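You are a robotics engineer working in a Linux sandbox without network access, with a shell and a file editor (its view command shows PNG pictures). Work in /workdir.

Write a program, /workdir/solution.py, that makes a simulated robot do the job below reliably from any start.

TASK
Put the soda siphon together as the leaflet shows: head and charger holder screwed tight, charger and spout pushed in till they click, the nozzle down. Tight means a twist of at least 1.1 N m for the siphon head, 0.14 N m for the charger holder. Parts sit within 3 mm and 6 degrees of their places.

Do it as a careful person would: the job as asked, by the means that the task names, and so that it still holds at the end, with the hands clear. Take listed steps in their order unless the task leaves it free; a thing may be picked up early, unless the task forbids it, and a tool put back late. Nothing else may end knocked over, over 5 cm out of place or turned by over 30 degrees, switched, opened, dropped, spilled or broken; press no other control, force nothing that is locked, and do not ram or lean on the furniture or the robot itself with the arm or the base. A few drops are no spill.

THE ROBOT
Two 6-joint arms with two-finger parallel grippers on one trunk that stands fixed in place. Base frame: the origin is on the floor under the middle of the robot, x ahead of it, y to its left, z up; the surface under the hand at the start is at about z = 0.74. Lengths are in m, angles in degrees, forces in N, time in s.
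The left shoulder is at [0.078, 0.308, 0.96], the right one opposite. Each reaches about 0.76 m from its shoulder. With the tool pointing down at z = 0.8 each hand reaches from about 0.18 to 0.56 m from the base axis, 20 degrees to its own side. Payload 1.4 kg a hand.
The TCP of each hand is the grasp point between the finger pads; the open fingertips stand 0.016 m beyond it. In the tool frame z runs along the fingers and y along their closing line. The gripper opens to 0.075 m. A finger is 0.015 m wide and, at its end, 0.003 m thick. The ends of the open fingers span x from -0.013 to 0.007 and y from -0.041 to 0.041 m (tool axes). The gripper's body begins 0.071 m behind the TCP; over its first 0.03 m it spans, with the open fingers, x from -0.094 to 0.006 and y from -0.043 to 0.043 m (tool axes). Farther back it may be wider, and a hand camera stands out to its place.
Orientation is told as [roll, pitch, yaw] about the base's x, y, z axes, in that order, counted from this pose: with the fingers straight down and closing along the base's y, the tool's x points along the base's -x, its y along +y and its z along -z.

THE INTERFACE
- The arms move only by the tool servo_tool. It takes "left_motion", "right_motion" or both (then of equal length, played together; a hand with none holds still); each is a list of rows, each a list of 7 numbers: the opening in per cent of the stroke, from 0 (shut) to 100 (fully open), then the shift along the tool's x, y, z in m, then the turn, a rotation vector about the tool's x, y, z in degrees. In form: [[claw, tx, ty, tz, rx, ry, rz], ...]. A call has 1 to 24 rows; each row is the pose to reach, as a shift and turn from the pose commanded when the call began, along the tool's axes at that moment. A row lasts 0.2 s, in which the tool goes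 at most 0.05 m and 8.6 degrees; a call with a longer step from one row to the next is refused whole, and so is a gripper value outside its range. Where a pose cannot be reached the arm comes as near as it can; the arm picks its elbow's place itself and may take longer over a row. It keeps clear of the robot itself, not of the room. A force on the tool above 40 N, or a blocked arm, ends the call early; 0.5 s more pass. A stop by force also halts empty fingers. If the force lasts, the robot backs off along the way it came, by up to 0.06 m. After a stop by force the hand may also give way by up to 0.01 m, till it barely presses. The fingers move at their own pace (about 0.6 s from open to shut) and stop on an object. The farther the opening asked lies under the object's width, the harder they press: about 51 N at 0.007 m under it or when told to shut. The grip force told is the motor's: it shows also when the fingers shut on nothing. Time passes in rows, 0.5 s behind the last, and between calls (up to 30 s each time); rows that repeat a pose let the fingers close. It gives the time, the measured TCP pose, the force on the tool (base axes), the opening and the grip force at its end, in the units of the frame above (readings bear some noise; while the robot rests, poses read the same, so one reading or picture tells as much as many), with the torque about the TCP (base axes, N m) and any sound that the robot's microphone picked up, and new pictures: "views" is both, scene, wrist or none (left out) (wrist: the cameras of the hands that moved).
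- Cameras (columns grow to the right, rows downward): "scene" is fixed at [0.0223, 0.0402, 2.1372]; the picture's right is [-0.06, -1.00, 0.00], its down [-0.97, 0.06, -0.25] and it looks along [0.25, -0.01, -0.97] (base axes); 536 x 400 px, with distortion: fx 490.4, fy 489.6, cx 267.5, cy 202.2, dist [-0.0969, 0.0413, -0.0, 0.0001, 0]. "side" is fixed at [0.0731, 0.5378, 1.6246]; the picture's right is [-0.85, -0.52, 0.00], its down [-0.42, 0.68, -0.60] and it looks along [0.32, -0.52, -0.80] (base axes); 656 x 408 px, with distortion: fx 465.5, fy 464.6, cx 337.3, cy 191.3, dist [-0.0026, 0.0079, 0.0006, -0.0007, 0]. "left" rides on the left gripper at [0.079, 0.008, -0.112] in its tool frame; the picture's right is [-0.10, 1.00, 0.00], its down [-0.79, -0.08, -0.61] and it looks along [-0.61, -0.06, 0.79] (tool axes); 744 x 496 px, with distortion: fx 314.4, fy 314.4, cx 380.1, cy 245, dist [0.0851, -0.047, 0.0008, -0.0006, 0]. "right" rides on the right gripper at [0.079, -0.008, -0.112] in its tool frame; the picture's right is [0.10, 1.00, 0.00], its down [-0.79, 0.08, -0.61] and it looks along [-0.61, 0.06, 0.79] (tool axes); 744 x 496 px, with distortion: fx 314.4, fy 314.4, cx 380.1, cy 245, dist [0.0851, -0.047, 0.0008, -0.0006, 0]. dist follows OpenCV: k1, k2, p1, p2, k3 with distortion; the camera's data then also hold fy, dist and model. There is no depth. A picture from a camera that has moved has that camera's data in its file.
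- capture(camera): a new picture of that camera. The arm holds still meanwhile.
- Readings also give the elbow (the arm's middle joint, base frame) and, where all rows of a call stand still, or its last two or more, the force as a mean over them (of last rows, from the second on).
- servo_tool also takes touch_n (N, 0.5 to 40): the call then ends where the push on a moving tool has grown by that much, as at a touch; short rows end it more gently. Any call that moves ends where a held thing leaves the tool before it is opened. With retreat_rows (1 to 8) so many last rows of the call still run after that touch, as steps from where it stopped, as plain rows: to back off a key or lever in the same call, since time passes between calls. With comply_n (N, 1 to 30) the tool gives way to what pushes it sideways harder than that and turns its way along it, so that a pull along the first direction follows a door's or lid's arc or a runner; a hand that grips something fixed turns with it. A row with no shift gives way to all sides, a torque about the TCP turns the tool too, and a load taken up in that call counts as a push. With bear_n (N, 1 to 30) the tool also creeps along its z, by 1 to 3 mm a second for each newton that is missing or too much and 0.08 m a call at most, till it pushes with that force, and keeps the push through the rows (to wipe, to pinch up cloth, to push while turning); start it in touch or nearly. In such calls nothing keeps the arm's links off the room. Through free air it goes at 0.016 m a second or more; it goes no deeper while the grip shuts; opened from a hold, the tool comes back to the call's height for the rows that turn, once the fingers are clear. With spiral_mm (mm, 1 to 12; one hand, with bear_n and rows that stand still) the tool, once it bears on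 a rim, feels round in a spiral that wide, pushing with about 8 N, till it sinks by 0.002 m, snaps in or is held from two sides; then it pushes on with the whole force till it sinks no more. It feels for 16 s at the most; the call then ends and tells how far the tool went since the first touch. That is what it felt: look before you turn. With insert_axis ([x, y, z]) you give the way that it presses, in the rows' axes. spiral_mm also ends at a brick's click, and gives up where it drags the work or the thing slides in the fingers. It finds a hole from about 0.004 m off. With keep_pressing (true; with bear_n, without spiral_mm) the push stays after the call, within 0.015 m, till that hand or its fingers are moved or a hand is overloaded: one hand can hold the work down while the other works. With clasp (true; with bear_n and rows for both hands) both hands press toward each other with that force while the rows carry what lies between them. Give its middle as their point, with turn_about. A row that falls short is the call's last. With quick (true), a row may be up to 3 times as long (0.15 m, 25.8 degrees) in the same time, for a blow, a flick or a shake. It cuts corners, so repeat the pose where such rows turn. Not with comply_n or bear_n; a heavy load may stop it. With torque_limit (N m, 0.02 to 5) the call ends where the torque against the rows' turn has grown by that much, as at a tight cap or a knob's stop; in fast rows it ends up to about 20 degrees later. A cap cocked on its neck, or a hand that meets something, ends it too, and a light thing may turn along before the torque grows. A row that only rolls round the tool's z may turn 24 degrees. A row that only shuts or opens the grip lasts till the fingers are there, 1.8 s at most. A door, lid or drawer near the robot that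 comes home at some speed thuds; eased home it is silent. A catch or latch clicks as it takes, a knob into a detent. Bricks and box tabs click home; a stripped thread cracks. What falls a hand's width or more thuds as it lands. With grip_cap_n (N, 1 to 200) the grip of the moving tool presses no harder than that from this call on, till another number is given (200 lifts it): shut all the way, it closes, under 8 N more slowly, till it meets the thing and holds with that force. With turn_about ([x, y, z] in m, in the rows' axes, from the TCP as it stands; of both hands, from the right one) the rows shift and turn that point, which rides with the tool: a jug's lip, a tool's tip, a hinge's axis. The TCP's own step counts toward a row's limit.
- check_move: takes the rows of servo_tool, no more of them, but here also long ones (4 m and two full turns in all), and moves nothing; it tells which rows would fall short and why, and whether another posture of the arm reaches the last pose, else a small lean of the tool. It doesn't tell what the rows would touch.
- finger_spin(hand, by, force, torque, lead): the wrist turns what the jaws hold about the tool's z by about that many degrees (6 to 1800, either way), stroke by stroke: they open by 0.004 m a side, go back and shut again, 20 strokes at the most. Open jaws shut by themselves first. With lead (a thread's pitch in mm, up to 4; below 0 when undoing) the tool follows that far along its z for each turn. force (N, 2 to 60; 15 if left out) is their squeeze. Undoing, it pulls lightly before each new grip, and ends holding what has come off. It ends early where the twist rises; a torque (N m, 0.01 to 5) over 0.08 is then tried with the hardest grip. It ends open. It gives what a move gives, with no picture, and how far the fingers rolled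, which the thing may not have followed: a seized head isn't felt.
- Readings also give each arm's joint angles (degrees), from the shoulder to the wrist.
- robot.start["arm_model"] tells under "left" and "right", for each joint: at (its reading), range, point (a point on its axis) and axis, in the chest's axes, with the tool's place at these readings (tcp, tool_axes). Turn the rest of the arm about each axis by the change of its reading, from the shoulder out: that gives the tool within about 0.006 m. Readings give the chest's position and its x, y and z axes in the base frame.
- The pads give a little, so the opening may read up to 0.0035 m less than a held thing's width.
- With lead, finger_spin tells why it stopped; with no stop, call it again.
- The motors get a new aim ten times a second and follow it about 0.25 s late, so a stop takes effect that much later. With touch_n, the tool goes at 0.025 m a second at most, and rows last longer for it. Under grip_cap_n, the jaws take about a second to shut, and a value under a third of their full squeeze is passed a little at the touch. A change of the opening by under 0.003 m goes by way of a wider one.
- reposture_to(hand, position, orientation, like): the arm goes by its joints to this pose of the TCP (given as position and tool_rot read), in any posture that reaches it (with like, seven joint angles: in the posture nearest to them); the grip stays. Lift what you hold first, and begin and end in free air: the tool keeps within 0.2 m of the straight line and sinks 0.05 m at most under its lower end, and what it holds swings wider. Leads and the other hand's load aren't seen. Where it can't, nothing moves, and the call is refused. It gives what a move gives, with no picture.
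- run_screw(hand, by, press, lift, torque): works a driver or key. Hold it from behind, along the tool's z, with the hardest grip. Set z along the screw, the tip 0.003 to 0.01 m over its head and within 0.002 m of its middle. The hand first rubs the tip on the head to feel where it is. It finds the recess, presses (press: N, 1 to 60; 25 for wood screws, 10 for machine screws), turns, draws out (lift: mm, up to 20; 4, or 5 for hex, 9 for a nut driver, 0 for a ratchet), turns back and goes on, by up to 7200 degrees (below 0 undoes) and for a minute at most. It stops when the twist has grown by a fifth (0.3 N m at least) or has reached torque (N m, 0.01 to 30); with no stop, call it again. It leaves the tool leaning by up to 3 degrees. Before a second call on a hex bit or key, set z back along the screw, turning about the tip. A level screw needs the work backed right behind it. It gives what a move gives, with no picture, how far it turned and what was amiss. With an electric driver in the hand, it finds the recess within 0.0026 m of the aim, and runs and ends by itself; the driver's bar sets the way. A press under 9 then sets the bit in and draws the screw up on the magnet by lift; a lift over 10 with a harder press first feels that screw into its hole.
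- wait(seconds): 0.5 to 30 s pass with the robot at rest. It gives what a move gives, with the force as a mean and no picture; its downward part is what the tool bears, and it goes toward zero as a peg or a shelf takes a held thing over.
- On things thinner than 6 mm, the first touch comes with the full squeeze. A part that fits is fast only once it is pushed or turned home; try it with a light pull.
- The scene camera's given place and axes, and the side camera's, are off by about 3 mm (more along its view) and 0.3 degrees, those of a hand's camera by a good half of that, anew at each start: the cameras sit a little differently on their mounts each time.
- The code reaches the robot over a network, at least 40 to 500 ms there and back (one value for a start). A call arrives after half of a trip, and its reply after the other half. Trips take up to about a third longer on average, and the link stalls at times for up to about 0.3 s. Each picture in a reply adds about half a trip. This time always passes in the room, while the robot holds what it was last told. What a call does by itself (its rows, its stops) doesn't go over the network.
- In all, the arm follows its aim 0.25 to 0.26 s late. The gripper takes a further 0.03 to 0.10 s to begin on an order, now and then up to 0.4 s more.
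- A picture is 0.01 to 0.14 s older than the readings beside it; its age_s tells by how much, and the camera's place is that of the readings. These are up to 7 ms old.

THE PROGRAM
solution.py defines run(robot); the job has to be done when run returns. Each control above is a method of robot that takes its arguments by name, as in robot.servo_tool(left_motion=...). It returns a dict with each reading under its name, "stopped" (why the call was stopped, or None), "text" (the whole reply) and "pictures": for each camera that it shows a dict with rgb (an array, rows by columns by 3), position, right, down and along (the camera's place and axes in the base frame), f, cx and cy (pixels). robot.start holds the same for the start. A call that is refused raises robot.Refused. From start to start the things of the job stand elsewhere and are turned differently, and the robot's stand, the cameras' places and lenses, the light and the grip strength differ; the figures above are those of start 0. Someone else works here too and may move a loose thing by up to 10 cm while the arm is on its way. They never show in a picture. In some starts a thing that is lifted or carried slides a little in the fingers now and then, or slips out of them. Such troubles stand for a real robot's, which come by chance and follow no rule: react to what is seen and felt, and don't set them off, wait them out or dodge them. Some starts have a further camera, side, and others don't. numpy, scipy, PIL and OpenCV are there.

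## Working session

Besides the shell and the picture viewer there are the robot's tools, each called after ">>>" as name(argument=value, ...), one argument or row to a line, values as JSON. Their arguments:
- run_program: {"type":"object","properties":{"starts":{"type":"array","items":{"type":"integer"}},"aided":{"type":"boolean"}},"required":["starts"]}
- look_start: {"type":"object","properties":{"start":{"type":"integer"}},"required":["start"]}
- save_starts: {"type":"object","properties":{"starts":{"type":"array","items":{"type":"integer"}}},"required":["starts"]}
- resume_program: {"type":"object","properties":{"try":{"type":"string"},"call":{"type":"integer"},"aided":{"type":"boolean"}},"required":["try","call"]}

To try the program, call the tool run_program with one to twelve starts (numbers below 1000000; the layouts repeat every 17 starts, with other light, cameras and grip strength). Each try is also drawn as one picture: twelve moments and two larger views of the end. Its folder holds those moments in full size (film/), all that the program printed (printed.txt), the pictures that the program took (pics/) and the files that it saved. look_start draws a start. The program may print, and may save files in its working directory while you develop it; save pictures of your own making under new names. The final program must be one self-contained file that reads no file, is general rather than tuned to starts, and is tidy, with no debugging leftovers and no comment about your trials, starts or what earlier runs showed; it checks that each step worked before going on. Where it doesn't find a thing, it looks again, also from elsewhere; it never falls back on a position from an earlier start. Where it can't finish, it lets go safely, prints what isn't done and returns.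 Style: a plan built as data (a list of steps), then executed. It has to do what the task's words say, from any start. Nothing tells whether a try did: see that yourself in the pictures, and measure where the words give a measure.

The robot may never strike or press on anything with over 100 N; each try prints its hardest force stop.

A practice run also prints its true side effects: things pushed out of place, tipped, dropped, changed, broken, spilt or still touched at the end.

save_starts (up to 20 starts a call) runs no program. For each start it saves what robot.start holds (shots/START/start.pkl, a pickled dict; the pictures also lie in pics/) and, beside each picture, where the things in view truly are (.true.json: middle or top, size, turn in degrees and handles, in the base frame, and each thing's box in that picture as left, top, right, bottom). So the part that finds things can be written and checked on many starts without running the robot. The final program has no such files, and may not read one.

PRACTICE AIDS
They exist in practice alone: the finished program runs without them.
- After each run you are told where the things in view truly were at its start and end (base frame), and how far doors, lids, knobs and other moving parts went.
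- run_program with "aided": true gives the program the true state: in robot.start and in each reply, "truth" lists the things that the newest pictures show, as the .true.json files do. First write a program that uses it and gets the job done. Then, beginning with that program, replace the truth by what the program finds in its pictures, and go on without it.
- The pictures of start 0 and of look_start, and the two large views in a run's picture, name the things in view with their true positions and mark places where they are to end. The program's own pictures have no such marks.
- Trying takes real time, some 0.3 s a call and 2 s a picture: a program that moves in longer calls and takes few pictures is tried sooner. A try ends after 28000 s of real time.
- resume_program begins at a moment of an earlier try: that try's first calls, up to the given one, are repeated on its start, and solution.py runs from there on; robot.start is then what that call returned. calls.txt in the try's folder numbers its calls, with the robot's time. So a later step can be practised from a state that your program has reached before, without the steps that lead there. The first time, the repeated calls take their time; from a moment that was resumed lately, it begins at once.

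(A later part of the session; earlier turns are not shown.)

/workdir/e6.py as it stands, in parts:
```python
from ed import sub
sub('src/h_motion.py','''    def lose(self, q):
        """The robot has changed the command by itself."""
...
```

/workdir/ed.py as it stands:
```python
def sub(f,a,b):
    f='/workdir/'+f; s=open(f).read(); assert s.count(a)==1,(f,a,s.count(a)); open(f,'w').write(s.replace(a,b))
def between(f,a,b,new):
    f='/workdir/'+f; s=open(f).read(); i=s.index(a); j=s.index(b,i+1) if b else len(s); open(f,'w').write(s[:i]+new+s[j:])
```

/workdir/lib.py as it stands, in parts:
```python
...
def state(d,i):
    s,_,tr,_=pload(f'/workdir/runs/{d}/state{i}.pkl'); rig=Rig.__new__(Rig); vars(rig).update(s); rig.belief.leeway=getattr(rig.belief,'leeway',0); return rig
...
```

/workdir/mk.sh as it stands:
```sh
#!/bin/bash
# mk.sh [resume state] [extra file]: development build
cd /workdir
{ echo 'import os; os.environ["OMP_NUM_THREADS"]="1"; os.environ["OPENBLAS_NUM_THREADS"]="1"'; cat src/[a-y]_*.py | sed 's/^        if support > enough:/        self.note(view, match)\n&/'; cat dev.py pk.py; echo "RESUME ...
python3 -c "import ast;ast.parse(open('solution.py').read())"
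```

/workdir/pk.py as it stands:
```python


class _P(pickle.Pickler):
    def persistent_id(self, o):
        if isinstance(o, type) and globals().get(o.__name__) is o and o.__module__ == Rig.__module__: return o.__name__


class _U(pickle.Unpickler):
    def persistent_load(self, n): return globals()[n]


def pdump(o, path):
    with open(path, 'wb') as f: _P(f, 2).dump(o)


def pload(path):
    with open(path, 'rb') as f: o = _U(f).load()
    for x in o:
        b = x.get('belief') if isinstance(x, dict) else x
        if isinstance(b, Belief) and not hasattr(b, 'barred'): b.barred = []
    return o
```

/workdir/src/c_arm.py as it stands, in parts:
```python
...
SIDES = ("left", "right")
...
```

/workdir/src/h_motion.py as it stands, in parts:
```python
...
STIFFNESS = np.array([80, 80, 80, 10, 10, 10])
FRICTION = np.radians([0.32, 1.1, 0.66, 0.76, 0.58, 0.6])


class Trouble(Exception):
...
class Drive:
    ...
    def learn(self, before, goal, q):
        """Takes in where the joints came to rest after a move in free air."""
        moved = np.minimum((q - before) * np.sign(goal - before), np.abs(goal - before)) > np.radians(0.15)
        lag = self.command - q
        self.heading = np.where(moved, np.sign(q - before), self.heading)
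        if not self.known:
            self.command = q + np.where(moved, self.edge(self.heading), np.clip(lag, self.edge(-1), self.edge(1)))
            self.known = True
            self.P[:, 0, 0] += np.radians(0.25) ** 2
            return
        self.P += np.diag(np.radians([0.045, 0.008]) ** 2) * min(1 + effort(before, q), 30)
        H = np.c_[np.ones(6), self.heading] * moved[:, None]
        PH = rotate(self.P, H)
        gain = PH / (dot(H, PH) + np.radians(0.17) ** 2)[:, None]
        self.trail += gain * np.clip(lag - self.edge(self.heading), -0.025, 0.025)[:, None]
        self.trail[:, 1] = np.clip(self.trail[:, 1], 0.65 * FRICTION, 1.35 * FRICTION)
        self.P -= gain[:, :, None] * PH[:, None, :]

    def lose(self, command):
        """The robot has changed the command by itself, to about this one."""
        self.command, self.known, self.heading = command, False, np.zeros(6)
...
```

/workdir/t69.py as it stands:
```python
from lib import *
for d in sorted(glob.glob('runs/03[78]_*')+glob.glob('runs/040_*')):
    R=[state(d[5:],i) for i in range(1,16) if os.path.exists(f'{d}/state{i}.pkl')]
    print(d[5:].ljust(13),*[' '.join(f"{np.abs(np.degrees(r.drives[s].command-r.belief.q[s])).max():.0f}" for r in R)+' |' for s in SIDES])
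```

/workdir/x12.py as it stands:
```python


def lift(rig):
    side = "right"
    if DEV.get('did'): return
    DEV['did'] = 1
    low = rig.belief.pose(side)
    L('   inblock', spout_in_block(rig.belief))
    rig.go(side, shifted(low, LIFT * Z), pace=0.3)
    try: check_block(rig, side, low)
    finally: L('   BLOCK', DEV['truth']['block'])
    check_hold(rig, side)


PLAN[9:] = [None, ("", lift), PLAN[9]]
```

```bash
cd /workdir; cut -c1-260 runs/044_start208/log.txt | head -70
```

```text
== step 10 lift [] after call 386 real 0s cpu 1
 #387 748s servo r n8 p[ 373.4 -254.7  828.8] F[-0.4 -0.4 -5.8] T[-0.18, -0.05, -0.05] w15.5/52   
 #388 LOOK r spout=True righ+0.56/1 foot+0.60/1 bloc!0.03/0 char!0.15/0 spou+0.46/2
     spout in hand [-16.5   0.   13.9] ax [ -8.7  -2.8 -56.6] to seat [ -38.6 -203.8 -127.9] 3.2deg sd [0.9 1.7 1.4] ERR [-0.2 -2.2 -1.4] tilt 3/89
 #389 751s servo r n6 p[ 377.7 -250.   819.8] F[ 0.4 -0.9  0. ] T[-0.09, 0.08, 0.06] w15.5/53   
   go miss [ 1.8 -0.7 -0.8] 0.4deg
 #390 752s servo r n3 p[ 374.  -250.   818.8] F[-0.5 -0.6 -0.4] T[-0.13, -0.09, 0.08] w15.5/53   
   trim False in 2 miss [-2.2 -0.6 -2. ] 0.9deg
 #391 754s servo r n4 p[ 375.4 -248.3  806.1] F[ 0.3 -0.8  2.4] T[-0.03, 0.07, 0.04] w15.5/53   
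   go miss [-0.6  1.   3.5] 0.3deg
 #392 755s servo r n4 p[ 375.6 -249.2  798.6] F[ 0.2 -0.1  3.5] T[0.06, 0.05, -0.03] w15.5/53   
   go miss [-0.4  0.2  1.1] 0.2deg
 #393 757s servo r n2 p[ 377.5 -251.8  799.2] F[1.5 0.4 4.4] T[0.01, 0.03, -0.05] w28.8/0   
 #394 759s servo r n6 p[ 372.1 -253.2  838.1] F[-0.  -0.1 -3. ] T[-0.03, -0.05, -0.03] w28.6/0   
   go miss [ 1.1 -0.3 -0.5] 0.0deg
 #395 LOOK r spout=True righ+0.67/1 foot+0.79/1 bloc+0.40/3 char+0.38/0 spou+0.54/1
   inblock False
 #396 761s servo r n6 p[ 372.3 -253.1  881.8] F[-0.6  0.1 -3.1] T[-0.04, -0.06, -0.02] w28.6/0   
   go miss [ 0.2  0.1 -1.8] 0.1deg
   BLOCK {'name': 'drying block', 'centre': [0.351, -0.198, 0.76], 'size': [0.15, 0.07, 0.04], 'yaw': -75.0, 'tilt': 0, 'foot_top_z': [0.74, 0.78]}
!! CRASH Traceback (most recent call last):
  File "solution.py", line 2889, in attempt
    action(rig, *arguments)
    ~~~~~~^^^^^^^^^^^^^^^^^
  File "solution.py", line 2948, in lift
    check_hold(rig, side)
    ~~~~~~~~~~^^^^^^^^^^^
  File "solution.py", line 2327, in check_hold
    may_have_slid(rig, side)
    ~~~~~~~~~~~~~^^^^^^^^^^^
  File "solution.py", line 2322, in may_have_slid
    belief.loosen(name, cov, apply(inverse(belief.local[name]), rig.grips[side].middle()))
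                                           ~~~~~~~~~~~~^^^^^^
KeyError: None

!! TROUBLE after call 397: None < lift check_hold may_have_slid
    foot on None [278.7 -60.6 740.3] tilt 0.1 yaw -118 true [0.266, -0.056, 0.751] z[0.74, 0.762] tilt 0 yaw 164.0
    bottle on foot [ 0.5 -0.3  5.3] tilt 0.2 yaw -135 true [0.265, -0.057, 0.828] z[0.745, 0.91] tilt 0 yaw -1.0
    sleeve on bottle [  0.1   0.4 115.1] tilt 0.3 yaw -118 true [0.264, -0.057, 0.888] z[0.86, 0.916] tilt 0 yaw -45.0
    tube on sleeve [  1.4  -1.  -93.9] tilt 0.5 yaw 1 true [0.264, -0.057, 0.852] z[0.766, 0.937] tilt 0 yaw 132.0
    gasket on tube [ -0.4  -0.5 154.8] tilt 0.4 yaw 47 true [0.263, -0.057, 0.925] z[0.921, 0.928] tilt 0 yaw 13.0
    head on bottle [  0.   -0.1 154. ] tilt 0.5 yaw -40 true [0.288, -0.059, 0.933] z[0.898, 0.967] tilt 0 yaw -39.0
    foot on None [278.7 -60.6 740.3] tilt 0.1 yaw -118 true [0.266, -0.056, 0.751] z[0.74, 0.762] tilt 0 yaw 164.0
    bottle on foot [ 0.5 -0.3  5.3] tilt 0.2 yaw -135 true [0.265, -0.057, 0.828] z[0.745, 0.91] tilt 0 yaw -1.0
    sleeve on bottle [  0.1   0.4 115.1] tilt 0.3 yaw -118 true [0.264, -0.057, 0.888] z[0.86, 0.916] tilt 0 yaw -45.0
    tube on sleeve [  1.4  -1.  -93.9] tilt 0.5 yaw 1 true [0.264, -0.057, 0.852] z[0.766, 0.937] tilt 0 yaw 132.0
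    gasket on tube [ -0.4  -0.5 154.8] tilt 0.4 yaw 47 true [0.263, -0.057, 0.925] z[0.921, 0.928] tilt 0 yaw 13.0
    head on bottle [  0.   -0.1 154. ] tilt 0.5 yaw -40 true [0.288, -0.059, 0.933] z[0.898, 0.967] tilt 0 yaw -39.0
== step 11 fit ['spout'] after call 397 real 29s cpu 4
   TAKE spout right cost 0.9 grip (-17, 0, 0) tilt 10 up -0.2
 #398 763s servo r n4 p[ 367.6 -250.6  855.7] F[-0.   0.1  1.9] T[-0.1, 0.03, 0.06] w36.3/0   
 #399 LOOK r spout=True righ+0.65/1 foot+0.80/1 bloc+0.42/1 char+0.39/0 spou+0.61/0
 #400 766s servo r n6 p[ 370.7 -250.4  811.8] F[-0.  -0.6  2.4] T[0.05, 0.08, 0.05] w36.3/0   
   go miss [-1.6 -1.4  1.8] 0.4deg
 #401 LOOK r spout=True righ+0.60/1 foot+0.78/1 bloc+0.37/1 char+0.39/0 spou+0.53/1
 #402 768s servo r n4 p[ 372.3 -249.1  799.1] F[-5.  -2.1  2.3] T[-0.02, 0.01, -0.02] w36.5/0   
   go miss [-1.9 -0.8  0.9] 0.4deg
 #403 769s servo r n3 p[ 373.5 -249.1  798.8] F[-5.7 -2.1  2.1] T[0.01, 0.0, 0.07] w36.5/0   
 #404 770s servo r n3 p[ 374.4 -248.4  799. ] F[-5.5 -1.6  2.5] T[-0.07, 0.02, 0.03] w36.5/0   
   trim True in 2 miss [ 0.2 -0.2  0.9] 0.2deg
 #405 772s servo r n2 p[ 376.  -247.6  799.2] F[-5.1 -1.7  2.4] T[-0.06, 0.01, 0.02] w15.7/53   
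 #406 774s servo r n6 p[ 377.  -247.9  840.2] F[-0.5  0.2 -3. ] T[-0.05, -0.08, -0.07] w15.7/53   
   go miss [ 1.  -0.3 -4. ] 0.2deg
 #407 LOOK r spout=True righ+0.60/1 foot+0.81/1 bloc+0.38/2 char+0.38/1 spou+0.63/1
     spout in hand [-15.3   0.1  14.5] ax [ -9.9  -0.6 -56.4] to seat [ -31.3 -201.9 -116.7] 1.3deg sd [1.  1.8 1.2] ERR [-0.8 -2.6 -0.1] tilt 1/90
 #408 775s servo r n2 p[ 383.  -246.   880.2] F[-0.4  0.9 -3.4] T[-0.04, -0.07, -0.05] w15.7/53   
 #409 778s servo r n10 p[ 217.7 -137.1  958.5] F[3.2 2.1 1.2] T[0.08, 0.0, 0.05] w15.7/53   
 #410 LOOK r spout=True righ+0.58/1 foot+0.70/1 bloc+0.52/2 char+0.58/1 spou+0.45/1
     spout in hand [-15.6   0.1  14.2] ax [ -9.5  -1.4 -56.5] to seat [-48.1  -1.7   1.2] 1.1deg sd [3.1 1.3 1.1] ERR [-1.1  0.9  0. ] tilt 1/89
 #411 781s servo r n10 p[ 234.2 -113.2  953.3] F[-3.  -4.3 -3. ] T[0.09, -0.01, 0.04] w15.7/53   
```

```bash
cd /workdir; sed -i 's/def lift(rig):/def lift(rig, name):/; s/("", lift),/("", lift, "spout"),/' x12.py; ./mk.sh 043_start208/stateR386.pkl x12.py
```

```text
(no output)
```

>>> resume_program(
  try="043_start208",
  call=386,
  aided=true,
)

```text
start 208: the program ran to its end; ended at 792 s after 35 calls; force stops 0; side effects: siphon head is still touched; picture: runs/045_start208/film.png
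truly, at the start (base frame, m): siphon foot middle [0.364, -0.025, 0.751], turned -167.0 degrees; siphon bottle middle [0.482, 0.119, 0.822], turned 11.0 degrees; neck sleeve middle [0.265, -0.057, 0.768], turned 164.0 degrees; riser tube middle [0.513, -0.473, 0.75], turned -177.0 degrees; head gasket middle [0.276, 0.126, 0.743], turned -23.0 degrees; siphon head middle [0.46, -0.204, 0.774], turned -73.0 degrees; siphon spout middle [0.351, -0.302, 0.778], turned -90.0 degrees; soda charger middle [0.347, -0.11, 0.772], turned 10.0 degrees; charger holder middle [0.232, -0.269, 0.777], turned -88.0 degrees; drying block middle [0.349, -0.252, 0.76], turned -90.0 degrees; gold strainer lid middle [0.365, 0.38, 0.764], turned -90.0 degrees; leaflet middle [0.644, -0.12, 0.873], turned -90.0 degrees; ice block middle [0.26, 0.42, 0.757], turned -96.0 degrees; gold shaker cap middle [0.46, 0.38, 0.751], turned -90.0 degrees
truly, at the end (base frame, m): siphon foot middle [0.265, -0.057, 0.751], turned 163.0 degrees; siphon bottle middle [0.264, -0.057, 0.828], turned -1.0 degrees; siphon head middle [0.288, -0.059, 0.933], turned -39.0 degrees; siphon spout middle [0.233, -0.095, 0.933], turned -39.0 degrees; soda charger middle [0.347, -0.11, 0.772], turned 10.0 degrees; charger holder middle [0.232, -0.269, 0.777], turned -88.0 degrees; drying block middle [0.361, -0.259, 0.76], turned -103.0 degrees; leaflet middle [0.644, -0.12, 0.873], turned -90.0 degrees
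#392 the spout jams in its block
```

```bash
cd /workdir; grep -v " on " runs/045_start208/log.txt | cut -c1-200 | head -50
```

```text
== step 10 lift ['spout'] after call 386 real 0s cpu 0
   inblock True
 #387 746s servo r n6 p[ 357.6 -310.9  836.4] F[-0.3  0.4 -6. ] T[-0.18, 0.01, -0.01] w15.5/53   
   go miss [-2.8  0.2 -7.5] 1.5deg
 #389 750s servo r n10 p[ 359.8 -312.5  802. ] F[-0.2  0.3  2.9] T[-0.03, 0.07, -0.01] w15.5/53   
   go miss [-0.7 -1.4  3.1] 0.5deg
 #390 751s servo r n2 p[ 363.5 -312.6  801. ] F[-0.   0.4  2.7] T[0.04, 0.02, 0.02] w36.6/0   
 #391 753s servo r n6 p[ 356.2 -312.3  842. ] F[-0.8  0.1 -3.1] T[-0.01, -0.06, 0.0] w36.6/0   
   go miss [ 0.2 -0.   1.7] 0.3deg
 #392 LOOK r block=True,spout=True righ+0.70/1 bloc+0.75/1 char+0.63/2 spou+0.54/3
   BLOCK {'name': 'drying block', 'centre': [0.359, -0.259, 0.76], 'size': [0.15, 0.07, 0.04], 'yaw': -103.0, 'tilt': 0, 'foot_top_z': [0.74, 0.78]}
!! TROUBLE after call 392: the spout jams in its block < lift check_block
== step 11 fit ['spout'] after call 392 real 15s cpu 1
   TAKE spout right cost 0.9 grip (-17, 0, 0) tilt 10 up -0.2
 #393 755s servo r n3 p[ 349.9 -311.6  852.6] F[-0.1 -0.8 -3.1] T[-0.04, -0.08, -0.04] w36.6/0   
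 #394 LOOK r spout=True righ+0.68/1 bloc+0.78/2 char+0.63/2 spou+0.62/1
 #395 758s servo r n6 p[ 358.8 -310.2  810.6] F[ 0.7 -0.2  2.1] T[-0.03, 0.03, -0.08] w36.6/0   
   go miss [ 1.7 -1.6  1.6] 0.3deg
 #396 LOOK r spout=True righ+0.62/1 bloc+0.76/1 char+0.65/1 spou+0.50/1
 #397 760s servo r n4 p[ 358.8 -308.9  799.3] F[ 0.1 -1.2  3.7] T[0.01, 0.02, 0.03] w36.6/0   
   go miss [-0.9 -0.1  2.1] 0.4deg
   trim True in 0 miss [-0.9 -0.1  2.1] 0.4deg
 #398 761s servo r n2 p[ 359.5 -308.7  799. ] F[-0.8 -0.9  4.3] T[0.0, 0.06, 0.04] w15.7/52   
 #399 763s servo r n6 p[ 360.  -308.8  843.9] F[-0.6 -0.3 -2.9] T[-0.03, -0.04, -0.03] w15.7/53   
   go miss [ 0.5 -0.1 -0. ] 0.1deg
 #401 LOOK r spout=True righ+0.58/1 bloc+0.75/2 char+0.61/1 spou+0.67/1
     spout in hand [-16.7   0.2  15.2] ax [-10.1   0.8 -56.4] to seat [ -93.1 -235.  -114. ] 1.4deg sd [1.5 2.2 1.8] ERR [-2.3 -2.9 -1. ] tilt 1/90
 #402 767s servo r n11 p[ 217.7 -142.1  957.2] F[ 0.3 -0.8 -3. ] T[0.03, -0.03, 0.06] w15.7/53   
 #403 LOOK r spout=True righ+0.57/1 bott+0.52/1 foot+0.71/1 bloc+0.84/1 char+0.67/1 spou+0.45/1
     spout in hand [-16.9   0.6  15.3] ax [-10.    0.1 -56.4] to seat [-50.4  -5.9  -0.4] 0.6deg sd [3.  1.5 1.1] ERR [-0.1  0.2 -0.6] tilt 0/89
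 #404 770s servo r n10 p[ 234.2 -110.8  954.2] F[-2.7 -4.  -2.7] T[0.06, -0.03, 0.04] w15.7/52   
   go miss [ 0.2  1.8 -3.4] 0.7deg
 #405 LOOK l spout=True,bottle=None left+0.46/1 bloc+0.81/2 hold+0.70/0 head+0.40/1 spou+0.28/1
     spout in hand [-16.5   0.5  14.8] ax [-10.5  -0.  -56.3] to seat [-15.5  -0.   -2.8] 1.2deg sd [0.5 0.9 0.7] ERR [ 0.1 -0.   0.8] tilt 2/88
 #406 LOOK r bottle=True righ+0.54/1 bott+0.61/1 foot+0.73/1 bloc+0.82/1 char+0.61/0 head+0.44/2 spou+0.56/1
     spout in hand [-16.4   0.4  14.6] ax [-10.7  -0.4 -56.3] to seat [-15.6   0.2  -2.8] 1.7deg sd [0.4 0.5 0.4] ERR [-0.2 -0.   0.7] tilt 2/88
 #407 773s servo r n4 p[ 236.1 -110.1  957.2] F[3.9 3.2 1.5] T[0.0, 0.11, 0.02] w15.7/54   
   go miss [1.9 1.9 0.7] 0.3deg
 #408 774s servo r n3 p[ 233.8 -112.9  957.5] F[4.2 3.5 1.8] T[0.03, 0.0, 0.01] w15.7/53   
   go miss [-0.4 -0.9  1. ] 0.3deg
 #409 775s servo r n3 p[ 233.8 -113.1  957.4] F[3.2 3.4 1.3] T[-0.04, -0.05, 0.02] w15.7/53   
 #410 777s servo r n3 p[ 233.7 -113.2  957.4] F[3.1 3.6 1.5] T[0.0, -0.07, -0.03] w15.7/53   
 #411 778s servo r n3 p[ 233.7 -113.3  957.3] F[3.6 3.1 1.5] T[0.01, -0.05, 0.0] w15.7/53   
 #412 779s servo r n3 p[ 233.2 -113.4  957.7] F[3.4 3.2 1.3] T[0.01, -0.06, 0.0] w15.7/53   
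   trim False in 6 miss [-1.  -1.4  1.3] 0.3deg
 #413 781s servo r n6 p[ 238.8 -105.2  955.1] F[-3.3 -4.3 -2.4] T[0.01, -0.04, 0.05] w15.7/53   
   PUSH spout calls 1 miss [-3.2 -2.5 -1.5] to seat [-8.   0.8 -1.5]
 #414 LOOK l spout=None,bottle=None left+0.46/1 bloc+0.80/1 hold+0.75/0 head+0.42/1
     spout in hand [-16.3   0.4  14.6] ax [-10.7  -0.4 -56.3] to seat [-7.9  0.8 -1.5] 0.7deg sd [0.7 0.8 0.9] ERR [ 0.4  0.4 -0.3] tilt 1/89
 #415 LOOK r bottle=True,spout=True righ+0.50/1 bott+0.60/1 foot+0.73/1 bloc+0.81/1 char+0.61/0 head+0.42/2 spou+0.58/1
```

```bash
cd /workdir; cat src/[a-y]_*.py > solution.py; cp -r src bak/src_jam; sed -i "s/glob.glob('runs\/03\[78\]_\*')+glob.glob('runs\/040_\*')/glob.glob('runs\/043_*')/; s/range(1,16)/range(1,18)/" t69.py; python3 t69.py; for d in runs/043_*; do echo $d $(awk '/== step 15/,/== step 16/' $d/log.txt | grep LOOK | awk '{print $3,$4}' ; awk '/== step 15/,/== step 16/' $d/log.txt | grep "spout=" | grep -o " spou[+?!][^ ]*"); done; grep -h "TROUBLE" runs/043_start21[014]/log.txt runs/043_start218/log.txt
```

```text
043_start206  1 2 1 1 1 1 1 0 2 2 2 2 2 2 0 2 2 | 1 1 1 1 1 1 1 1 1 1 1 1 1 2 1 1 1 |
043_start207  1 0 1 1 1 2 1 0 1 1 | 1 1 1 1 1 1 1 1 1 1 |
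043_start208  1 1 1 2 2 1 1 1 1 1 | 1 1 1 1 1 1 1 1 1 1 |
043_start209  1 0 1 1 1 1 1 1 1 1 1 1 1 1 0 1 1 | 1 1 2 1 1 1 1 1 1 1 1 1 1 1 3 2 2 |
043_start210  1 2 2 1 1 2 1 1 2 2 2 3 3 3 0 2 2 | 1 1 1 1 1 1 2 1 2 2 1 2 2 2 4 8 5 |
043_start211  1 2 1 1 1 1 1 0 1 1 2 2 2 2 0 1 1 | 1 1 1 1 1 1 1 1 1 1 1 1 1 1 1 2 1 |
043_start212  1 0 2 1 1 1 1 3 1 1 2 | 1 2 3 2 1 3 2 3 1 1 1 |
043_start213  1 2 2 1 1 2 1 0 2 2 1 1 1 1 0 2 2 | 1 1 1 1 1 1 1 1 1 1 1 1 1 1 1 1 1 |
043_start214  1 2 1 1 1 2 1 1 2 2 3 3 3 2 0 3 3 | 1 1 1 2 1 1 1 1 1 1 1 1 1 1 1 3 1 |
043_start216  1 2 1 1 1 2 1 0 2 2 2 2 2 2 0 2 1 | 1 1 1 1 2 1 1 1 1 1 1 1 1 1 2 3 2 |
043_start217  1 1 2 1 1 1 1 0 2 2 2 2 2 2 2 1 1 | 1 1 1 1 1 1 1 1 1 1 1 1 1 1 1 1 1 |
043_start218  1 2 2 1 1 1 1 0 2 2 2 1 1 1 0 3 3 | 1 1 1 1 1 1 1 2 2 2 2 2 2 2 2 3 1 |
runs/043_start206 l left+0.62/1 r bottle=True r spout=True r holder=True spou+0.39/2
runs/043_start207
runs/043_start208
runs/043_start209 l left+0.56/1 r bottle=True r spout=True r holder=True spou+0.48/1
runs/043_start210 l left+0.57/1 r bottle=True r spout=True r holder=True spou+0.42/1
runs/043_start211 l left+0.47/1 r bottle=True r spout=True r holder=True spou+0.53/1
runs/043_start212
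runs/043_start213 l left+0.53/1 r bottle=True r spout=True r holder=True spou+0.52/2
runs/043_start214 l left+0.53/1 r bottle=True r spout=True r holder=True spou+0.54/1
runs/043_start216 l left+0.54/1 r bottle=True r spout=True r holder=True spou+0.38/1
runs/043_start217 l left+0.47/0 r bottle=True r spout=True r holder=True spou+0.49/1
runs/043_start218 l left+0.46/1 r bottle=True r spout=True r holder=True spou+0.41/1
!! TROUBLE after call 22: the foot has moved < place_foot move take grasp
!! TROUBLE after call 197: the head is not where it was < fit take grasp
!! TROUBLE after call 422: the right hand cannot reach its goal < fit move take grasp go line
!! TROUBLE after call 437: the spout has moved < fit move take grasp
!! TROUBLE after call 459: the fingers did not close on the spout < fit move take grasp
!! TROUBLE after call 370: the right hand cannot reach its goal < fit move take grasp go line
!! TROUBLE after call 385: no hand can put the spout in another place < fit free_place
!! TROUBLE after call 410: the hand does not get to the spout < fit move take grasp
!! TROUBLE after call 448: the spout did not stay where it was put < fit move set_down
!! TROUBLE after call 211: the head has slipped out of the fingers < fit insert hover travel follow play feel_grips
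!! TROUBLE after call 427: the right hand cannot reach its goal < fit move take grasp go line
!! TROUBLE after call 442: the spout is not where it was < fit move take grasp
!! TROUBLE after call 473: the spout is not where it was < fit move take grasp
```

```bash
cd /workdir; python3 - <<'EOF'
from lib import *
for i in (13,14,15,16,17):
    r=state('043_start210',i); d=r.drives['right']
    print(i,np.degrees(d.command-r.belief.q['right']).round(1),np.degrees(d.trail[:,0]).round(1),np.degrees(r.belief.q['right']).round(0),d.known)
EOF
awk '/== step 13/,/== end/' runs/043_start210/log.txt | grep -v " on \|in hand" | cut -c1-190 | grep -v LOOK | sed -n '28,150p'; cat src/c_arm.py
```

```text
13 [ 0.2 -2.2 -0.1 -0.1  0.1  0.3] [-0.  -1.   0.6 -0.8 -0.3  0.4] [37. 22. 68. 71. 90.  6.] True
14 [ 0.6 -1.9 -0.4  0.1  0.8  1.2] [-0.  -0.8  0.5 -0.7 -0.1  0.5] [40. 11. 83. 60. 99. 22.] True
15 [-0.8 -2.4 -1.6 -2.2 -4.2 -1. ] [-0.4 -1.  -0.7 -3.2 -3.5 -0.5] [ 34.  20.  69.  73.  76. -31.] True
16 [ 1.7  1.7 -0.7 -7.8 -3.8  5.6] [ 1.3  0.9  0.4 -7.1 -4.7  2.3] [  8.  11. 107.  40.  31.  10.] True
17 [ 0.3  0.6  3.2 -4.5 -5.3 -0.1] [ 0.9  1.5  1.4 -6.1 -5.7  1.3] [-13. -13. 109.  74.  90.  -8.] True
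   trim True in 0 miss [ 0.2 -1.   1.1] 0.2deg
 #440 846s servo r n2 p[ 504.6 -117.8  791.9] F[-6.1 -3.4  1.8] T[-0.01, 0.09, 0.08] w28.5/57   
 #441 847s servo r n6 p[ 502.5 -117.6  832.3] F[-0.4  0.1 -3.4] T[0.09, -0.07, 0.0] w28.5/57   
   go miss [-2.1  0.2 -4.7] 0.5deg
 #443 850s servo r n5 p[584.5 -83.9 942. ] F[-0.6 -1.4 -2.7] T[0.0, 0.05, 0.0] w28.5/57   
 #444 852s servo r n11 p[ 382.4  -43.2 1105.5] F[ 1.1  0.5 -2.1] T[0.07, -0.04, 0.11] w28.5/57   
 #446 856s servo r n13 p[ 379.8  -46.4 1063. ] F[5.5 5.8 5. ] T[-0.06, 0.11, 0.03] w28.5/57   
   go miss [-1.3  0.1 -3. ] 0.2deg
 #449 858s servo r n3 p[ 379.8  -46.3 1063.2] F[2.2 2.9 1.3] T[-0.01, 0.08, 0.05] w28.5/57   
 #450 860s servo r n3 p[ 380.5  -46.2 1063.7] F[3.6 4.1 2.7] T[-0.04, 0.09, 0.12] w28.5/57   
   trim True in 2 miss [-0.5 -0.3 -1.2] 0.5deg
 #451 861s servo r n5 p[ 381.5  -45.4 1051.9] F[5.3 6.2 4.3] T[-0.09, 0.05, -0.07] w28.5/57   
   PUSH holder calls 1 miss [ 0.2  0.6 -1. ] to seat [-0.   0.6 54. ]
 #454 866s servo r n15 p[ 381.6  -45.3 1008.6] F[5.4 4.8 2.8] T[-0.02, 0.09, 0.04] w28.5/57   
   go miss [ 0.   0.2 -0.3] 0.3deg
   trim True in 1 miss [-0.1  0.1 -0.3] 0.3deg
 #455 868s servo r n5 p[380.8 -46.1 998.8] F[5.  4.8 3.5] T[-0.19, 0.13, 0.05] w28.3/57   
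   PUSH holder calls 1 miss [-0.7 -0.6  1.8] to seat [-0.4 -0.8  0.9]
 #456 869s servo r n2 p[381.2 -45.7 998.9] F[3.6 3.6 2. ] T[-0.03, 0.07, 0.06] w42.3/0   
 #457 871s servo r n6 p[ 365.   -55.8 1031.1] F[ 0.5 -0.8 -2.7] T[0.05, -0.02, 0.07] w42.3/0   
   go miss [ 2.3 -3.3 -2.5] 0.4deg
== step 14 screw ['holder'] after call 459 real 1535s cpu 67
 #460 873s servo r n2 p[ 347.1  -61.5 1078.4] F[-0.2 -1.2 -2.4] T[0.08, -0.07, 0.08] w50.3/0   
 #461 877s servo r n20 p[ 389.5  -69.7 1052.3] F[-0.2  0.8  2.7] T[-0.06, 0.09, -0.09] w50.3/0   
 #463 880s servo r n8 p[ 386.2  -56.1 1011. ] F[-6.1 -4.1 -4.4] T[-0.01, -0.15, 0.03] w50.3/0   
   go miss [ 1.5 -2.7 -1.7] 0.4deg
 #465 884s servo r n13 p[ 383.5  -49.4 1002.6] F[-7.3 -5.1 -4.3] T[0.08, -0.06, 0.02] w50.3/0   
   go miss [ 0.5 -0.9  0.7] 0.2deg
   trim True in 0 miss [ 0.5 -0.9  0.7] 0.2deg
 #466 885s servo r n2 p[ 383.3  -49.4 1002.6] F[-6.3 -4.3 -1.4] T[0.15, -0.06, 0.08] w28.6/57   
 #467 886s servo r n17 p[ 381.7  -50.4 1002.5] F[-5.5 -3.2 -0.8] T[-0.15, 0.17, -0.06] w28.6/57 {'torque_limit': 0.14} stopped in row 4 (right hand): the torque grew by the amount asked; the
 #468 888s servo r n3 p[ 381.3  -50.4 1002.6] F[ 0.7 -0.4  0.8] T[0.0, 0.11, 0.08] w28.6/57   
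 #469 889s servo r n3 p[ 381.7  -50.  1002.5] F[4.9 1.6 3.4] T[0.04, -0.03, 0.09] w28.6/57   
 #470 890s servo r n3 p[ 382.7  -49.2 1002.4] F[5.1 2.5 3.8] T[-0.01, -0.11, 0.14] w28.6/57   
 #471 896s servo r n17 p[ 378.7  -48.8 1002.5] F[6.4 3.8 4.8] T[-0.18, 0.16, 0.1] w28.6/56 {'torque_limit': 0.14}  
 #472 900s servo r n17 p[ 377.1  -44.8 1002. ] F[-5.6 -5.8  0.1] T[-0.02, 0.05, 0.11] w28.6/57 {'torque_limit': 0.14}  
 #473 904s servo r n12 p[ 377.7  -42.8 1001.8] F[-5.  -6.   0.1] T[-0.05, 0.21, 0.09] w28.6/57 {'torque_limit': 0.14}  
   WIND holder plan 145 went 143 twist 0.03 friction 0.11 short 0.1 (-140.0, 0.945, 0)
 #474 905s servo r n4 p[ 378.   -43.1 1002.2] F[3.2 3.3 3.5] T[-0.06, 0.02, -0.06] w28.6/57   
 #475 907s servo r n2 p[ 378.6  -43.5 1002.2] F[0.2 0.1 0.1] T[-0.03, -0.02, 0.03] w50.5/0   
 #476 910s servo r n11 p[ 365.5  -34.5 1038.5] F[4.9 4.7 4. ] T[-0.07, 0.05, 0.04] w50.5/0   
   go miss [1.3 0.1 0. ] 1.1deg
 #478 916s servo r n24 p[ 380.4  -75.  1044.3] F[5.6 4.2 3.8] T[-0.07, 0.07, -0.03] w50.5/0   
 #479 917s servo r n5 p[ 390.2  -67.  1051.4] F[4.9 3.5 3.3] T[-0.07, 0.05, -0.07] w50.5/0   
 #481 920s servo r n8 p[ 383.3  -55.3 1008.4] F[-6.  -4.2 -4.3] T[0.05, -0.05, 0.06] w50.5/0   
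   go miss [-1.5 -2.1 -3.5] 0.5deg
 #483 924s servo r n15 p[ 383.7  -49.6 1002.3] F[-7.1 -4.9 -4.8] T[0.0, -0.12, 0.04] w50.5/0   
   go miss [ 0.9 -1.5  1.3] 0.4deg
 #484 926s servo r n3 p[ 382.9  -48.5 1002.6] F[-5.2 -3.8 -3.1] T[-0.07, -0.11, 0.04] w50.5/0   
   trim True in 1 miss [ 0.2 -0.4  1.6] 0.3deg
 #485 928s servo r n2 p[ 382.9  -48.5 1002.5] F[-3.1 -2.9 -0.6] T[-0.02, -0.09, 0.01] w28.5/57   
 #486 931s servo r n17 p[ 380.9  -50.  1002.5] F[-1.8 -0.7  0.4] T[-0.19, 0.21, -0.1] w28.5/57 {'torque_limit': 0.14} stopped in row 10 (right hand): the torque grew by the amount asked; the
 #487 932s servo r n3 p[ 380.5  -49.7 1002.6] F[ 0.2 -0.2  0.5] T[-0.04, 0.06, 0.11] w28.5/57   
 #488 934s servo r n3 p[ 380.9  -49.6 1002.6] F[3.9 2.  2.4] T[-0.03, -0.1, 0.1] w28.5/57   
 #489 935s servo r n3 p[ 381.3  -49.2 1002.4] F[5.7 3.  4.3] T[-0.04, -0.07, 0.11] w28.5/56   
 #490 941s servo r n17 p[ 377.7  -47.8 1002.1] F[-5.6 -5.6 -0. ] T[-0.05, 0.06, 0.09] w28.5/57 {'torque_limit': 0.14}  
 #491 945s servo r n17 p[ 377.7  -44.7 1002. ] F[-4.9 -5.9  0.3] T[-0.18, 0.27, 0.11] w28.5/57 {'torque_limit': 0.14}  
 #492 947s servo r n8 p[ 378.3  -44.  1001.8] F[-5.1 -6.  -0.3] T[-0.14, 0.26, 0.1] w28.5/57 {'torque_limit': 0.14}  
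   WIND holder plan 150 went 148 twist 0.01 friction 0.10 short -0.9 (72.0, 0.945, 0)
 #493 949s servo r n4 p[ 378.4  -44.2 1002.3] F[0.8 0.8 1.5] T[-0.04, 0.01, -0.11] w28.5/57   
 #494 950s servo r n2 p[ 380.   -42.7 1002.1] F[2.6 2.4 2.2] T[-0.07, 0.0, 0.01] w50.6/0   
 #495 953s servo r n12 p[ 365.9  -32.2 1038. ] F[4.9 4.6 3.8] T[-0.07, 0.08, 0.1] w50.6/0   
   go miss [ 0.   1.1 -0.3] 1.2deg
 #497 959s servo r n24 p[ 377.9  -75.3 1043.8] F[6.  3.3 3.3] T[-0.09, 0.09, -0.05] w50.6/0   
 #498 961s servo r n5 p[ 387.   -68.6 1051.3] F[5.2 3.5 3.6] T[-0.1, 0.11, -0.06] w50.6/0   
 #500 964s servo r n9 p[ 384.9  -56.9 1009. ] F[-5.8 -4.  -4.1] T[-0.03, -0.09, 0.03] w50.6/0   
   go miss [ 1.2 -2.6 -2.1] 0.7deg
 #502 967s servo r n10 p[ 382.1  -49.  1000.5] F[-6.7 -4.7 -3.5] T[0.0, -0.11, 0.03] w50.6/0   
   go miss [0.1 0.1 0.2] 0.1deg
   trim True in 0 miss [0.1 0.1 0.2] 0.1deg
 #503 968s servo r n2 p[ 382.   -49.1 1000.5] F[-4.7 -3.8 -0.6] T[0.07, -0.08, 0.01] w28.8/57   
 #504 973s servo r n17 p[ 379.   -50.7 1000.4] F[-0.8 -0.4  0.4] T[-0.13, 0.07, -0.09] w28.8/56 {'torque_limit': 0.14} stopped in row 13 (right hand): the torque grew by the amount asked; th
 #505 974s servo r n3 p[ 379.   -50.7 1000.5] F[1.4 0.3 1.6] T[-0.1, 0.08, 0.1] w28.8/57   
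 #506 976s servo r n3 p[ 379.1  -50.5 1000.5] F[2.8 1.3 1.4] T[-0.07, -0.08, 0.06] w28.8/57   
 #507 977s servo r n3 p[ 379.4  -49.9 1000.3] F[5.6 2.3 4.4] T[-0.04, -0.03, 0.06] w28.8/57   
 #508 984s servo r n17 p[376.8 -47.4 999.7] F[-3.4 -3.8  0.1] T[-0.07, 0.12, 0.12] w28.8/57 {'torque_limit': 0.14}  
 #509 988s servo r n17 p[378.2 -44.3 999.7] F[-4.7 -6.1  0. ] T[-0.06, 0.22, 0.09] w28.8/57 {'torque_limit': 0.14}  
   WIND holder plan 145 went 143 twist 0.02 friction 0.10 short -1.7 (-71.0, 0.944, 0)
 #510 989s servo r n4 p[378.2 -44.4 999.6] F[5.1 5.3 6.4] T[-0.06, 0.24, -0.09] w28.8/57   
 #511 990s servo r n2 p[379.6 -43.  998.4] F[3.9 4.1 3.8] T[-0.05, 0.05, -0.03] w49.9/0   
 #512 993s servo r n10 p[ 366.2  -32.8 1033.9] F[5.4 4.5 3.8] T[-0.07, 0.05, 0.06] w49.9/0   
   go miss [ 1.2  1.  -0.6] 0.9deg
 #514 999s servo r n24 p[ 375.4  -78.4 1041.1] F[5.2 2.9 3.2] T[-0.04, 0.07, -0.09] w49.9/0   
 #515 1001s servo r n6 p[ 386.8  -69.2 1050.2] F[5.4 3.7 3.8] T[-0.07, 0.05, -0.09] w49.9/0   
 #517 1004s servo r n8 p[ 384.3  -58.  1008.3] F[-6.6 -4.3 -4.2] T[0.0, -0.14, 0.01] w49.9/0   
   go miss [ 0.4 -3.1 -2. ] 0.6deg
 #519 1007s servo r n12 p[ 381.2  -49.3 1000.2] F[-7.4 -5.  -4. ] T[0.04, -0.06, 0.05] w49.9/0   
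   go miss [-0.9  0.4  0.8] 0.2deg
   trim True in 0 miss [-0.9  0.4  0.8] 0.2deg
 #520 1009s servo r n2 p[ 381.7  -49.2 1000.3] F[-5.6 -3.5 -0.7] T[-0.02, -0.06, 0.02] w29.1/57   
 #521 1012s servo r n17 p[ 380.2  -50.6 1000.4] F[-2.1 -0.6  0.1] T[-0.13, 0.15, -0.11] w29.1/57 {'torque_limit': 0.14} stopped in row 6 (right hand): the torque grew by the amount asked; th
 #522 1013s servo r n3 p[ 380.   -50.4 1000.5] F[0.6 0.  0.8] T[-0.05, 0.11, 0.07] w29.1/57   
 #523 1014s servo r n3 p[ 380.5  -50.2 1000.6] F[4.  1.8 2.4] T[0.01, -0.05, 0.07] w29.1/58   
 #524 1015s servo r n3 p[ 380.8  -49.6 1000.2] F[6.6 2.9 5.1] T[-0.07, -0.04, 0.07] w29.1/56   
 #525 1021s servo r n17 p[ 377.5  -48.3 1000.3] F[6.6 3.5 5.1] T[-0.18, 0.27, 0.09] w29.1/57 {'torque_limit': 0.14}  
 #526 1026s servo r n17 p[ 377.   -46.1 1000.1] F[-4.5 -5.  -0.2] T[-0.18, 0.23, 0.1] w29.1/57 {'torque_limit': 0.14}  
 #527 1029s servo r n12 p[378.2 -44.9 999.6] F[-4.8 -6.1  0. ] T[-0.09, 0.25, 0.06] w29.1/57 {'torque_limit': 0.14}  
   WIND holder plan 150 went 148 twist 0.01 friction 0.09 short -2.7 (141.0, 0.943, 0)
 #528 1030s servo r n4 p[ 378.3  -44.9 1000. ] F[2.7 3.  4. ] T[-0.06, 0.07, -0.1] w29.1/56   
 #529 1032s servo r n2 p[ 378.6  -45.4 1000.1] F[0.1 0.3 0. ] T[-0.04, 0.04, 0.01] w50.1/0   
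 #530 1036s servo r n13 p[ 365.3  -34.  1035.4] F[5.3 4.9 3.6] T[-0.07, 0.1, 0.02] w50.1/0   
   go miss [ 0.5  1.3 -0.9] 1.6deg
 #532 1042s servo r n24 p[ 376.4  -78.  1040.4] F[6.3 4.8 4. ] T[-0.07, 0.05, -0.03] w50.1/0   
 #533 1043s servo r n6 p[ 387.7  -69.1 1049.9] F[5.  3.3 3.3] T[-0.1, 0.03, -0.09] w50.1/0   
 #535 1046s servo r n8 p[ 383.8  -57.7 1008.4] F[-6.2 -3.8 -4.1] T[-0.03, -0.11, 0.07] w50.1/0   
   go miss [ 0.  -3.  -1.2] 0.5deg
 #537 1050s servo r n13 p[382.3 -50.5 997.8] F[-7.6 -4.8 -4. ] T[0.0, -0.11, 0.03] w50.1/0   
   go miss [ 0.4 -0.5 -1.1] 0.2deg
   trim True in 0 miss [ 0.4 -0.5 -1.1] 0.2deg
 #538 1052s servo r n2 p[382.5 -50.4 997.9] F[-4.4 -3.4 -0.9] T[-0.03, -0.02, -0.03] w29.2/57   
 #539 1054s servo r n17 p[380.9 -51.5 997.6] F[-0.4  0.5 -0.6] T[-0.05, -0.08, -0.14] w29.2/57 {'torque_limit': 0.14} stopped in row 6 (right hand): the torque grew by the amount asked; the 
 #540 1056s servo r n3 p[381.  -51.6 997.6] F[2.4 0.6 1.9] T[-0.06, 0.08, 0.08] w29.2/57   
 #541 1057s servo r n3 p[381.5 -51.4 997.6] F[5.4 2.9 4.3] T[-0.03, -0.1, 0.13] w29.2/57   
 #542 1058s servo r n3 p[381.2 -51.2 997.5] F[6.6 3.8 5.9] T[-0.11, -0.01, 0.1] w29.2/57   
 #543 1064s servo r n17 p[376.1 -50.2 997.8] F[4.8 2.7 3.1] T[-0.06, 0.14, 0.12] w29.2/57 {'torque_limit': 0.14}  
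 #544 1069s servo r n17 p[374.8 -46.8 997.4] F[-4.3 -5.4  0.1] T[-0.15, 0.28, 0.11] w29.2/57 {'torque_limit': 0.14}  
 #545 1072s servo r n12 p[376.  -45.5 997.1] F[-4.4 -5.3 -0.3] T[-0.18, 0.22, 0.1] w29.2/57 {'torque_limit': 0.14}  
   WIND holder plan 150 went 148 twist 0.05 friction 0.08 short -3.4 (-6.0, 0.942, 1)
 #546 1074s servo r n5 p[376. -46. 997.] F[4.6 4.4 6.1] T[-0.14, 0.27, -0.07] w29.2/57   
 #547 1075s servo r n2 p[376.8 -45.5 994.1] F[3.7 3.8 3.2] T[-0.06, 0.04, -0.04] w50.3/0   
 #548 1077s servo r n8 p[ 364.3  -37.  1029.3] F[4.8 4.4 3.1] T[-0.06, 0.04, 0.01] w50.3/0   
   go miss [ 1.8 -0.7 -1. ] 1.4deg
 #550 1083s servo r n24 p[ 373.7  -77.8 1040.3] F[5.3 3.8 4.1] T[-0.06, 0.05, -0.08] w50.3/0   


# ---------------------------------------------------------------- the arms' joints

SIDES = ("left", "right")
OTHER = {"left": "right", "right": "left"}
OUTWARD = {"left": 1, "right": -1}
JOINTS = [0, 1, 3, 4, 5, 6]
DOWN = np.diag([-1.0, 1.0, -1.0])
WRIST = np.array([-44, 0, -166]) * MM
HAND_WEIGHT_AT = np.array([-40, 0, -120]) * MM


def read_pose(reply, side):
    R = Rotation.from_euler("xyz", reply[side + "_tool_rot"], degrees=True).as_matrix()
    return pose(reply[side + "_position"], R @ DOWN)


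class Chain:
    """An arm as its readings count it. All methods take one posture or many."""

    def __init__(self, start, side):
        model = start["arm_model"][side]
        chest = pose(start["chest position"], orthonormal(np.transpose(start["chest axes"])))
        self.side = side
        self.zero, self.limits = np.radians(model["at"])[JOINTS], np.radians(model["range"])[JOINTS]
        self.points = apply(chest, np.array(model["point"])[JOINTS])
        self.axes = unit(np.array(model["axis"])[JOINTS]) @ axes(chest).T
        self.tool = chest @ pose(model["tcp"], orthonormal(np.transpose(model["tool_axes"])))
        self.spins = np.zeros((6, 4, 4))
        self.spins[:, :3, :3], self.spins[:, :3, 3] = skew(self.axes), cross(self.points, self.axes)

    def frames(self, q):
        """The tool's pose, and the joints' axes and points."""
        angle = (q - self.zero)[..., None, None]
        steps = np.eye(4) + np.sin(angle) * self.spins + (1 - np.cos(angle)) * (self.spins @ self.spins)
        for i in range(1, 6):
            steps[..., i, :, :] = steps[..., i - 1, :, :] @ steps[..., i, :, :]
        R = axes(steps)
        return steps[..., 5, :, :] @ self.tool, rotate(R, self.axes), rotate(R, self.points) + origin(steps)

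    def jacobian(self, q):
        T, along, points = self.frames(q)
        return T, np.swapaxes(np.concatenate([cross(along, origin(T)[..., None, :] - points), along], -1), -1, -2)

    def levers(self, q):
        """The lever of the hand's weight about each joint."""
        T, along, points = self.frames(q)
        return dot(cross(apply(T, HAND_WEIGHT_AT)[..., None, :] - points, -Z), along)

    def refine(self, q, goal, rounds=2, damping=1e-3):
        weight = np.array([1, 1, 1, 0.15, 0.15, 0.15])
        for _ in range(rounds):
            T, J = self.jacobian(q)
            Jt = np.swapaxes(J, -1, -2) * weight ** 2
            step = rotate(np.linalg.inv(Jt @ J + damping ** 2 * np.eye(6)) @ Jt, twist_to(T, goal))
            q = q + np.clip(step, -0.05, 0.05)
        return q

    def solve(self, goal):
        """The elbow-up posture for a pose of the tool, and by how many metres the arm could reach farther."""
        a, p = self.axes, self.points
        wrist0, wrist = apply(self.tool, WRIST), apply(goal, WRIST)
        swing = angle_about(a[0], wrist0 - p[0], wrist - p[0])
        back = rot_exp(-swing[..., None] * a[0])
        wrist, R = rotate(back, wrist - p[0]) + p[0], back @ axes(goal)
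        pitch = angle_about(a[1], self.tool[:3, 2], R[..., 2])
        R = rot_exp(-pitch[..., None] * a[1]) @ R
        yaw = angle_about(a[4], self.tool[:3, 2], R[..., 2])
        roll = angle_about(a[5], self.tool[:3, 0], (rot_exp(-yaw[..., None] * a[4]) @ R)[..., 0])
        span = wrist - rotate(rot_exp(pitch[..., None] * a[1]), wrist0 - p[3]) - p[1]
        upper, fore = p[2] - p[1], p[3] - p[2]
        cos = (norm(span) ** 2 - upper @ upper - fore @ fore) / (2 * norm(upper) * norm(fore))
        elbow = np.arccos(np.clip(cos, -1, 1)) - angle_about(a[1], upper, fore)
        lift = angle_about(a[1], upper + rotate(rot_exp(elbow[..., None] * a[1]), fore), span)
        q = self.zero + np.stack([swing, lift, elbow, pitch - lift - elbow, yaw, roll], -1)
        middle = self.limits.mean(1)
        q = (q - middle + np.pi) % (2 * np.pi) - np.pi + middle
        return self.refine(q, goal, 1, 0.01), norm(upper) + norm(fore) - norm(span)

    def read(self, reply):
        """The joint angles, sharpened by the finer reading of the tool's place."""
        q = np.radians(reply[self.side + "_joint angles"])[JOINTS]
        return self.refine(q, read_pose(reply, self.side), 1, 0.06)
```

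```bash
cd /workdir; python3 - <<'EOF'
from lib import *
for steps in ((1,),(2,3,4,5,6),(8,10,11,12,13),(15,16)):
    M=np.degrees([state(d[5:],i).drives[s].trail[:,0] for d in glob.glob('runs/043_*') for i in steps for s in SIDES if os.path.exists(f'{d}/state{i}.pkl')])
    print(steps,M.mean(0).round(2),M.std(0).round(2),np.abs(M).max(0).round(1))
EOF
cat t70.py
```

```text
(1,) [-0.06  0.22 -0.09 -0.02 -0.04 -0.01] [0.15 0.13 0.19 0.16 0.07 0.14] [0.4 0.5 0.5 0.4 0.2 0.3]
(2, 3, 4, 5, 6) [ 0.01 -0.05 -0.09 -0.11 -0.06  0.07] [0.2  0.33 0.31 0.28 0.37 0.38] [1.4 1.1 1.5 1.4 1.7 2.5]
(8, 10, 11, 12, 13) [-0.05 -0.28  0.07 -0.46 -0.39  0.15] [0.32 0.58 0.43 0.75 0.48 0.72] [1.3 1.7 1.3 2.2 1.9 2.1]
(15, 16) [-0.09 -0.3   0.05 -0.94 -0.72  0.26] [0.49 0.67 0.75 1.51 1.03 0.85] [1.3 1.7 2.2 7.1 4.7 2.4]
from lib import *
import sys
def integrate(d,side,rule=None,show=None):
    r=state(d,0); ch=r.chains[side]; T=ch.frames(r.drives[side].command)[0]; out=[]
    for n,name,kw,rep,q in calls(d):
        q=q[side]; m=kw.get(side+'_motion')
        if m: T=T@pose(m[-1][1:4],rot_exp(np.radians(m[-1][4:])))
        if rule: T=rule(ch,T,q,m,kw,rep)
        lag=np.degrees(ch.refine(q,T,12)-q); out.append((n,bool(m),lag))
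        if show and show[0]<=n<=show[1] and (m or rep['stopped'] or 'out of reach' in rep['text']): print(n,'L' if m else '-',len(m or []),lag.round(1),f"w{rep[side+'_width']*1000:.0f}",str(rep['stopped'] or '')[:30],'reach'*('out of reach' in rep['text']))
    return out
if __name__=='__main__': integrate(sys.argv[1],sys.argv[2],None,(int(sys.argv[3]),int(sys.argv[4])))
```

```bash
cd /workdir; cat > e9.py <<'EOF'
from ed import sub
sub('src/h_motion.py','''        self.P -= gain[:, :, None] * PH[:, None, :]
''','''        self.P -= gain[:, :, None] * PH[:, None, :]
        drift = self.trail[:, 0] - np.clip(self.trail[:, 0], -DROOP, DROOP)
        self.command, self.trail[:, 0] = self.command - drift, self.trail[:, 0] - drift
''')
sub('src/h_motion.py','''        """Takes in where the joints came to rest after a move in free air."""''','''        """Takes in where the joints came to rest after a move in free air.
        A middle beyond their droop can only be an error in the reckoned command."""''')
sub('src/h_motion.py','''FRICTION = np.radians([0.32, 1.1, 0.66, 0.76, 0.58, 0.6])
''','''FRICTION = np.radians([0.32, 1.1, 0.66, 0.76, 0.58, 0.6])
DROOP = np.radians(0.7)
''')
EOF
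PYTHONPATH=. python3 e9.py; cat src/[a-y]_*.py > solution.py; python3 lint.py; awk 'length>120' solution.py | wc -l; cp -r src bak/src_final2; cp solution.py bak/solution_final2.py
```

```text
unused arg edges eye
Counter({115: 37, 120: 9})
0
```

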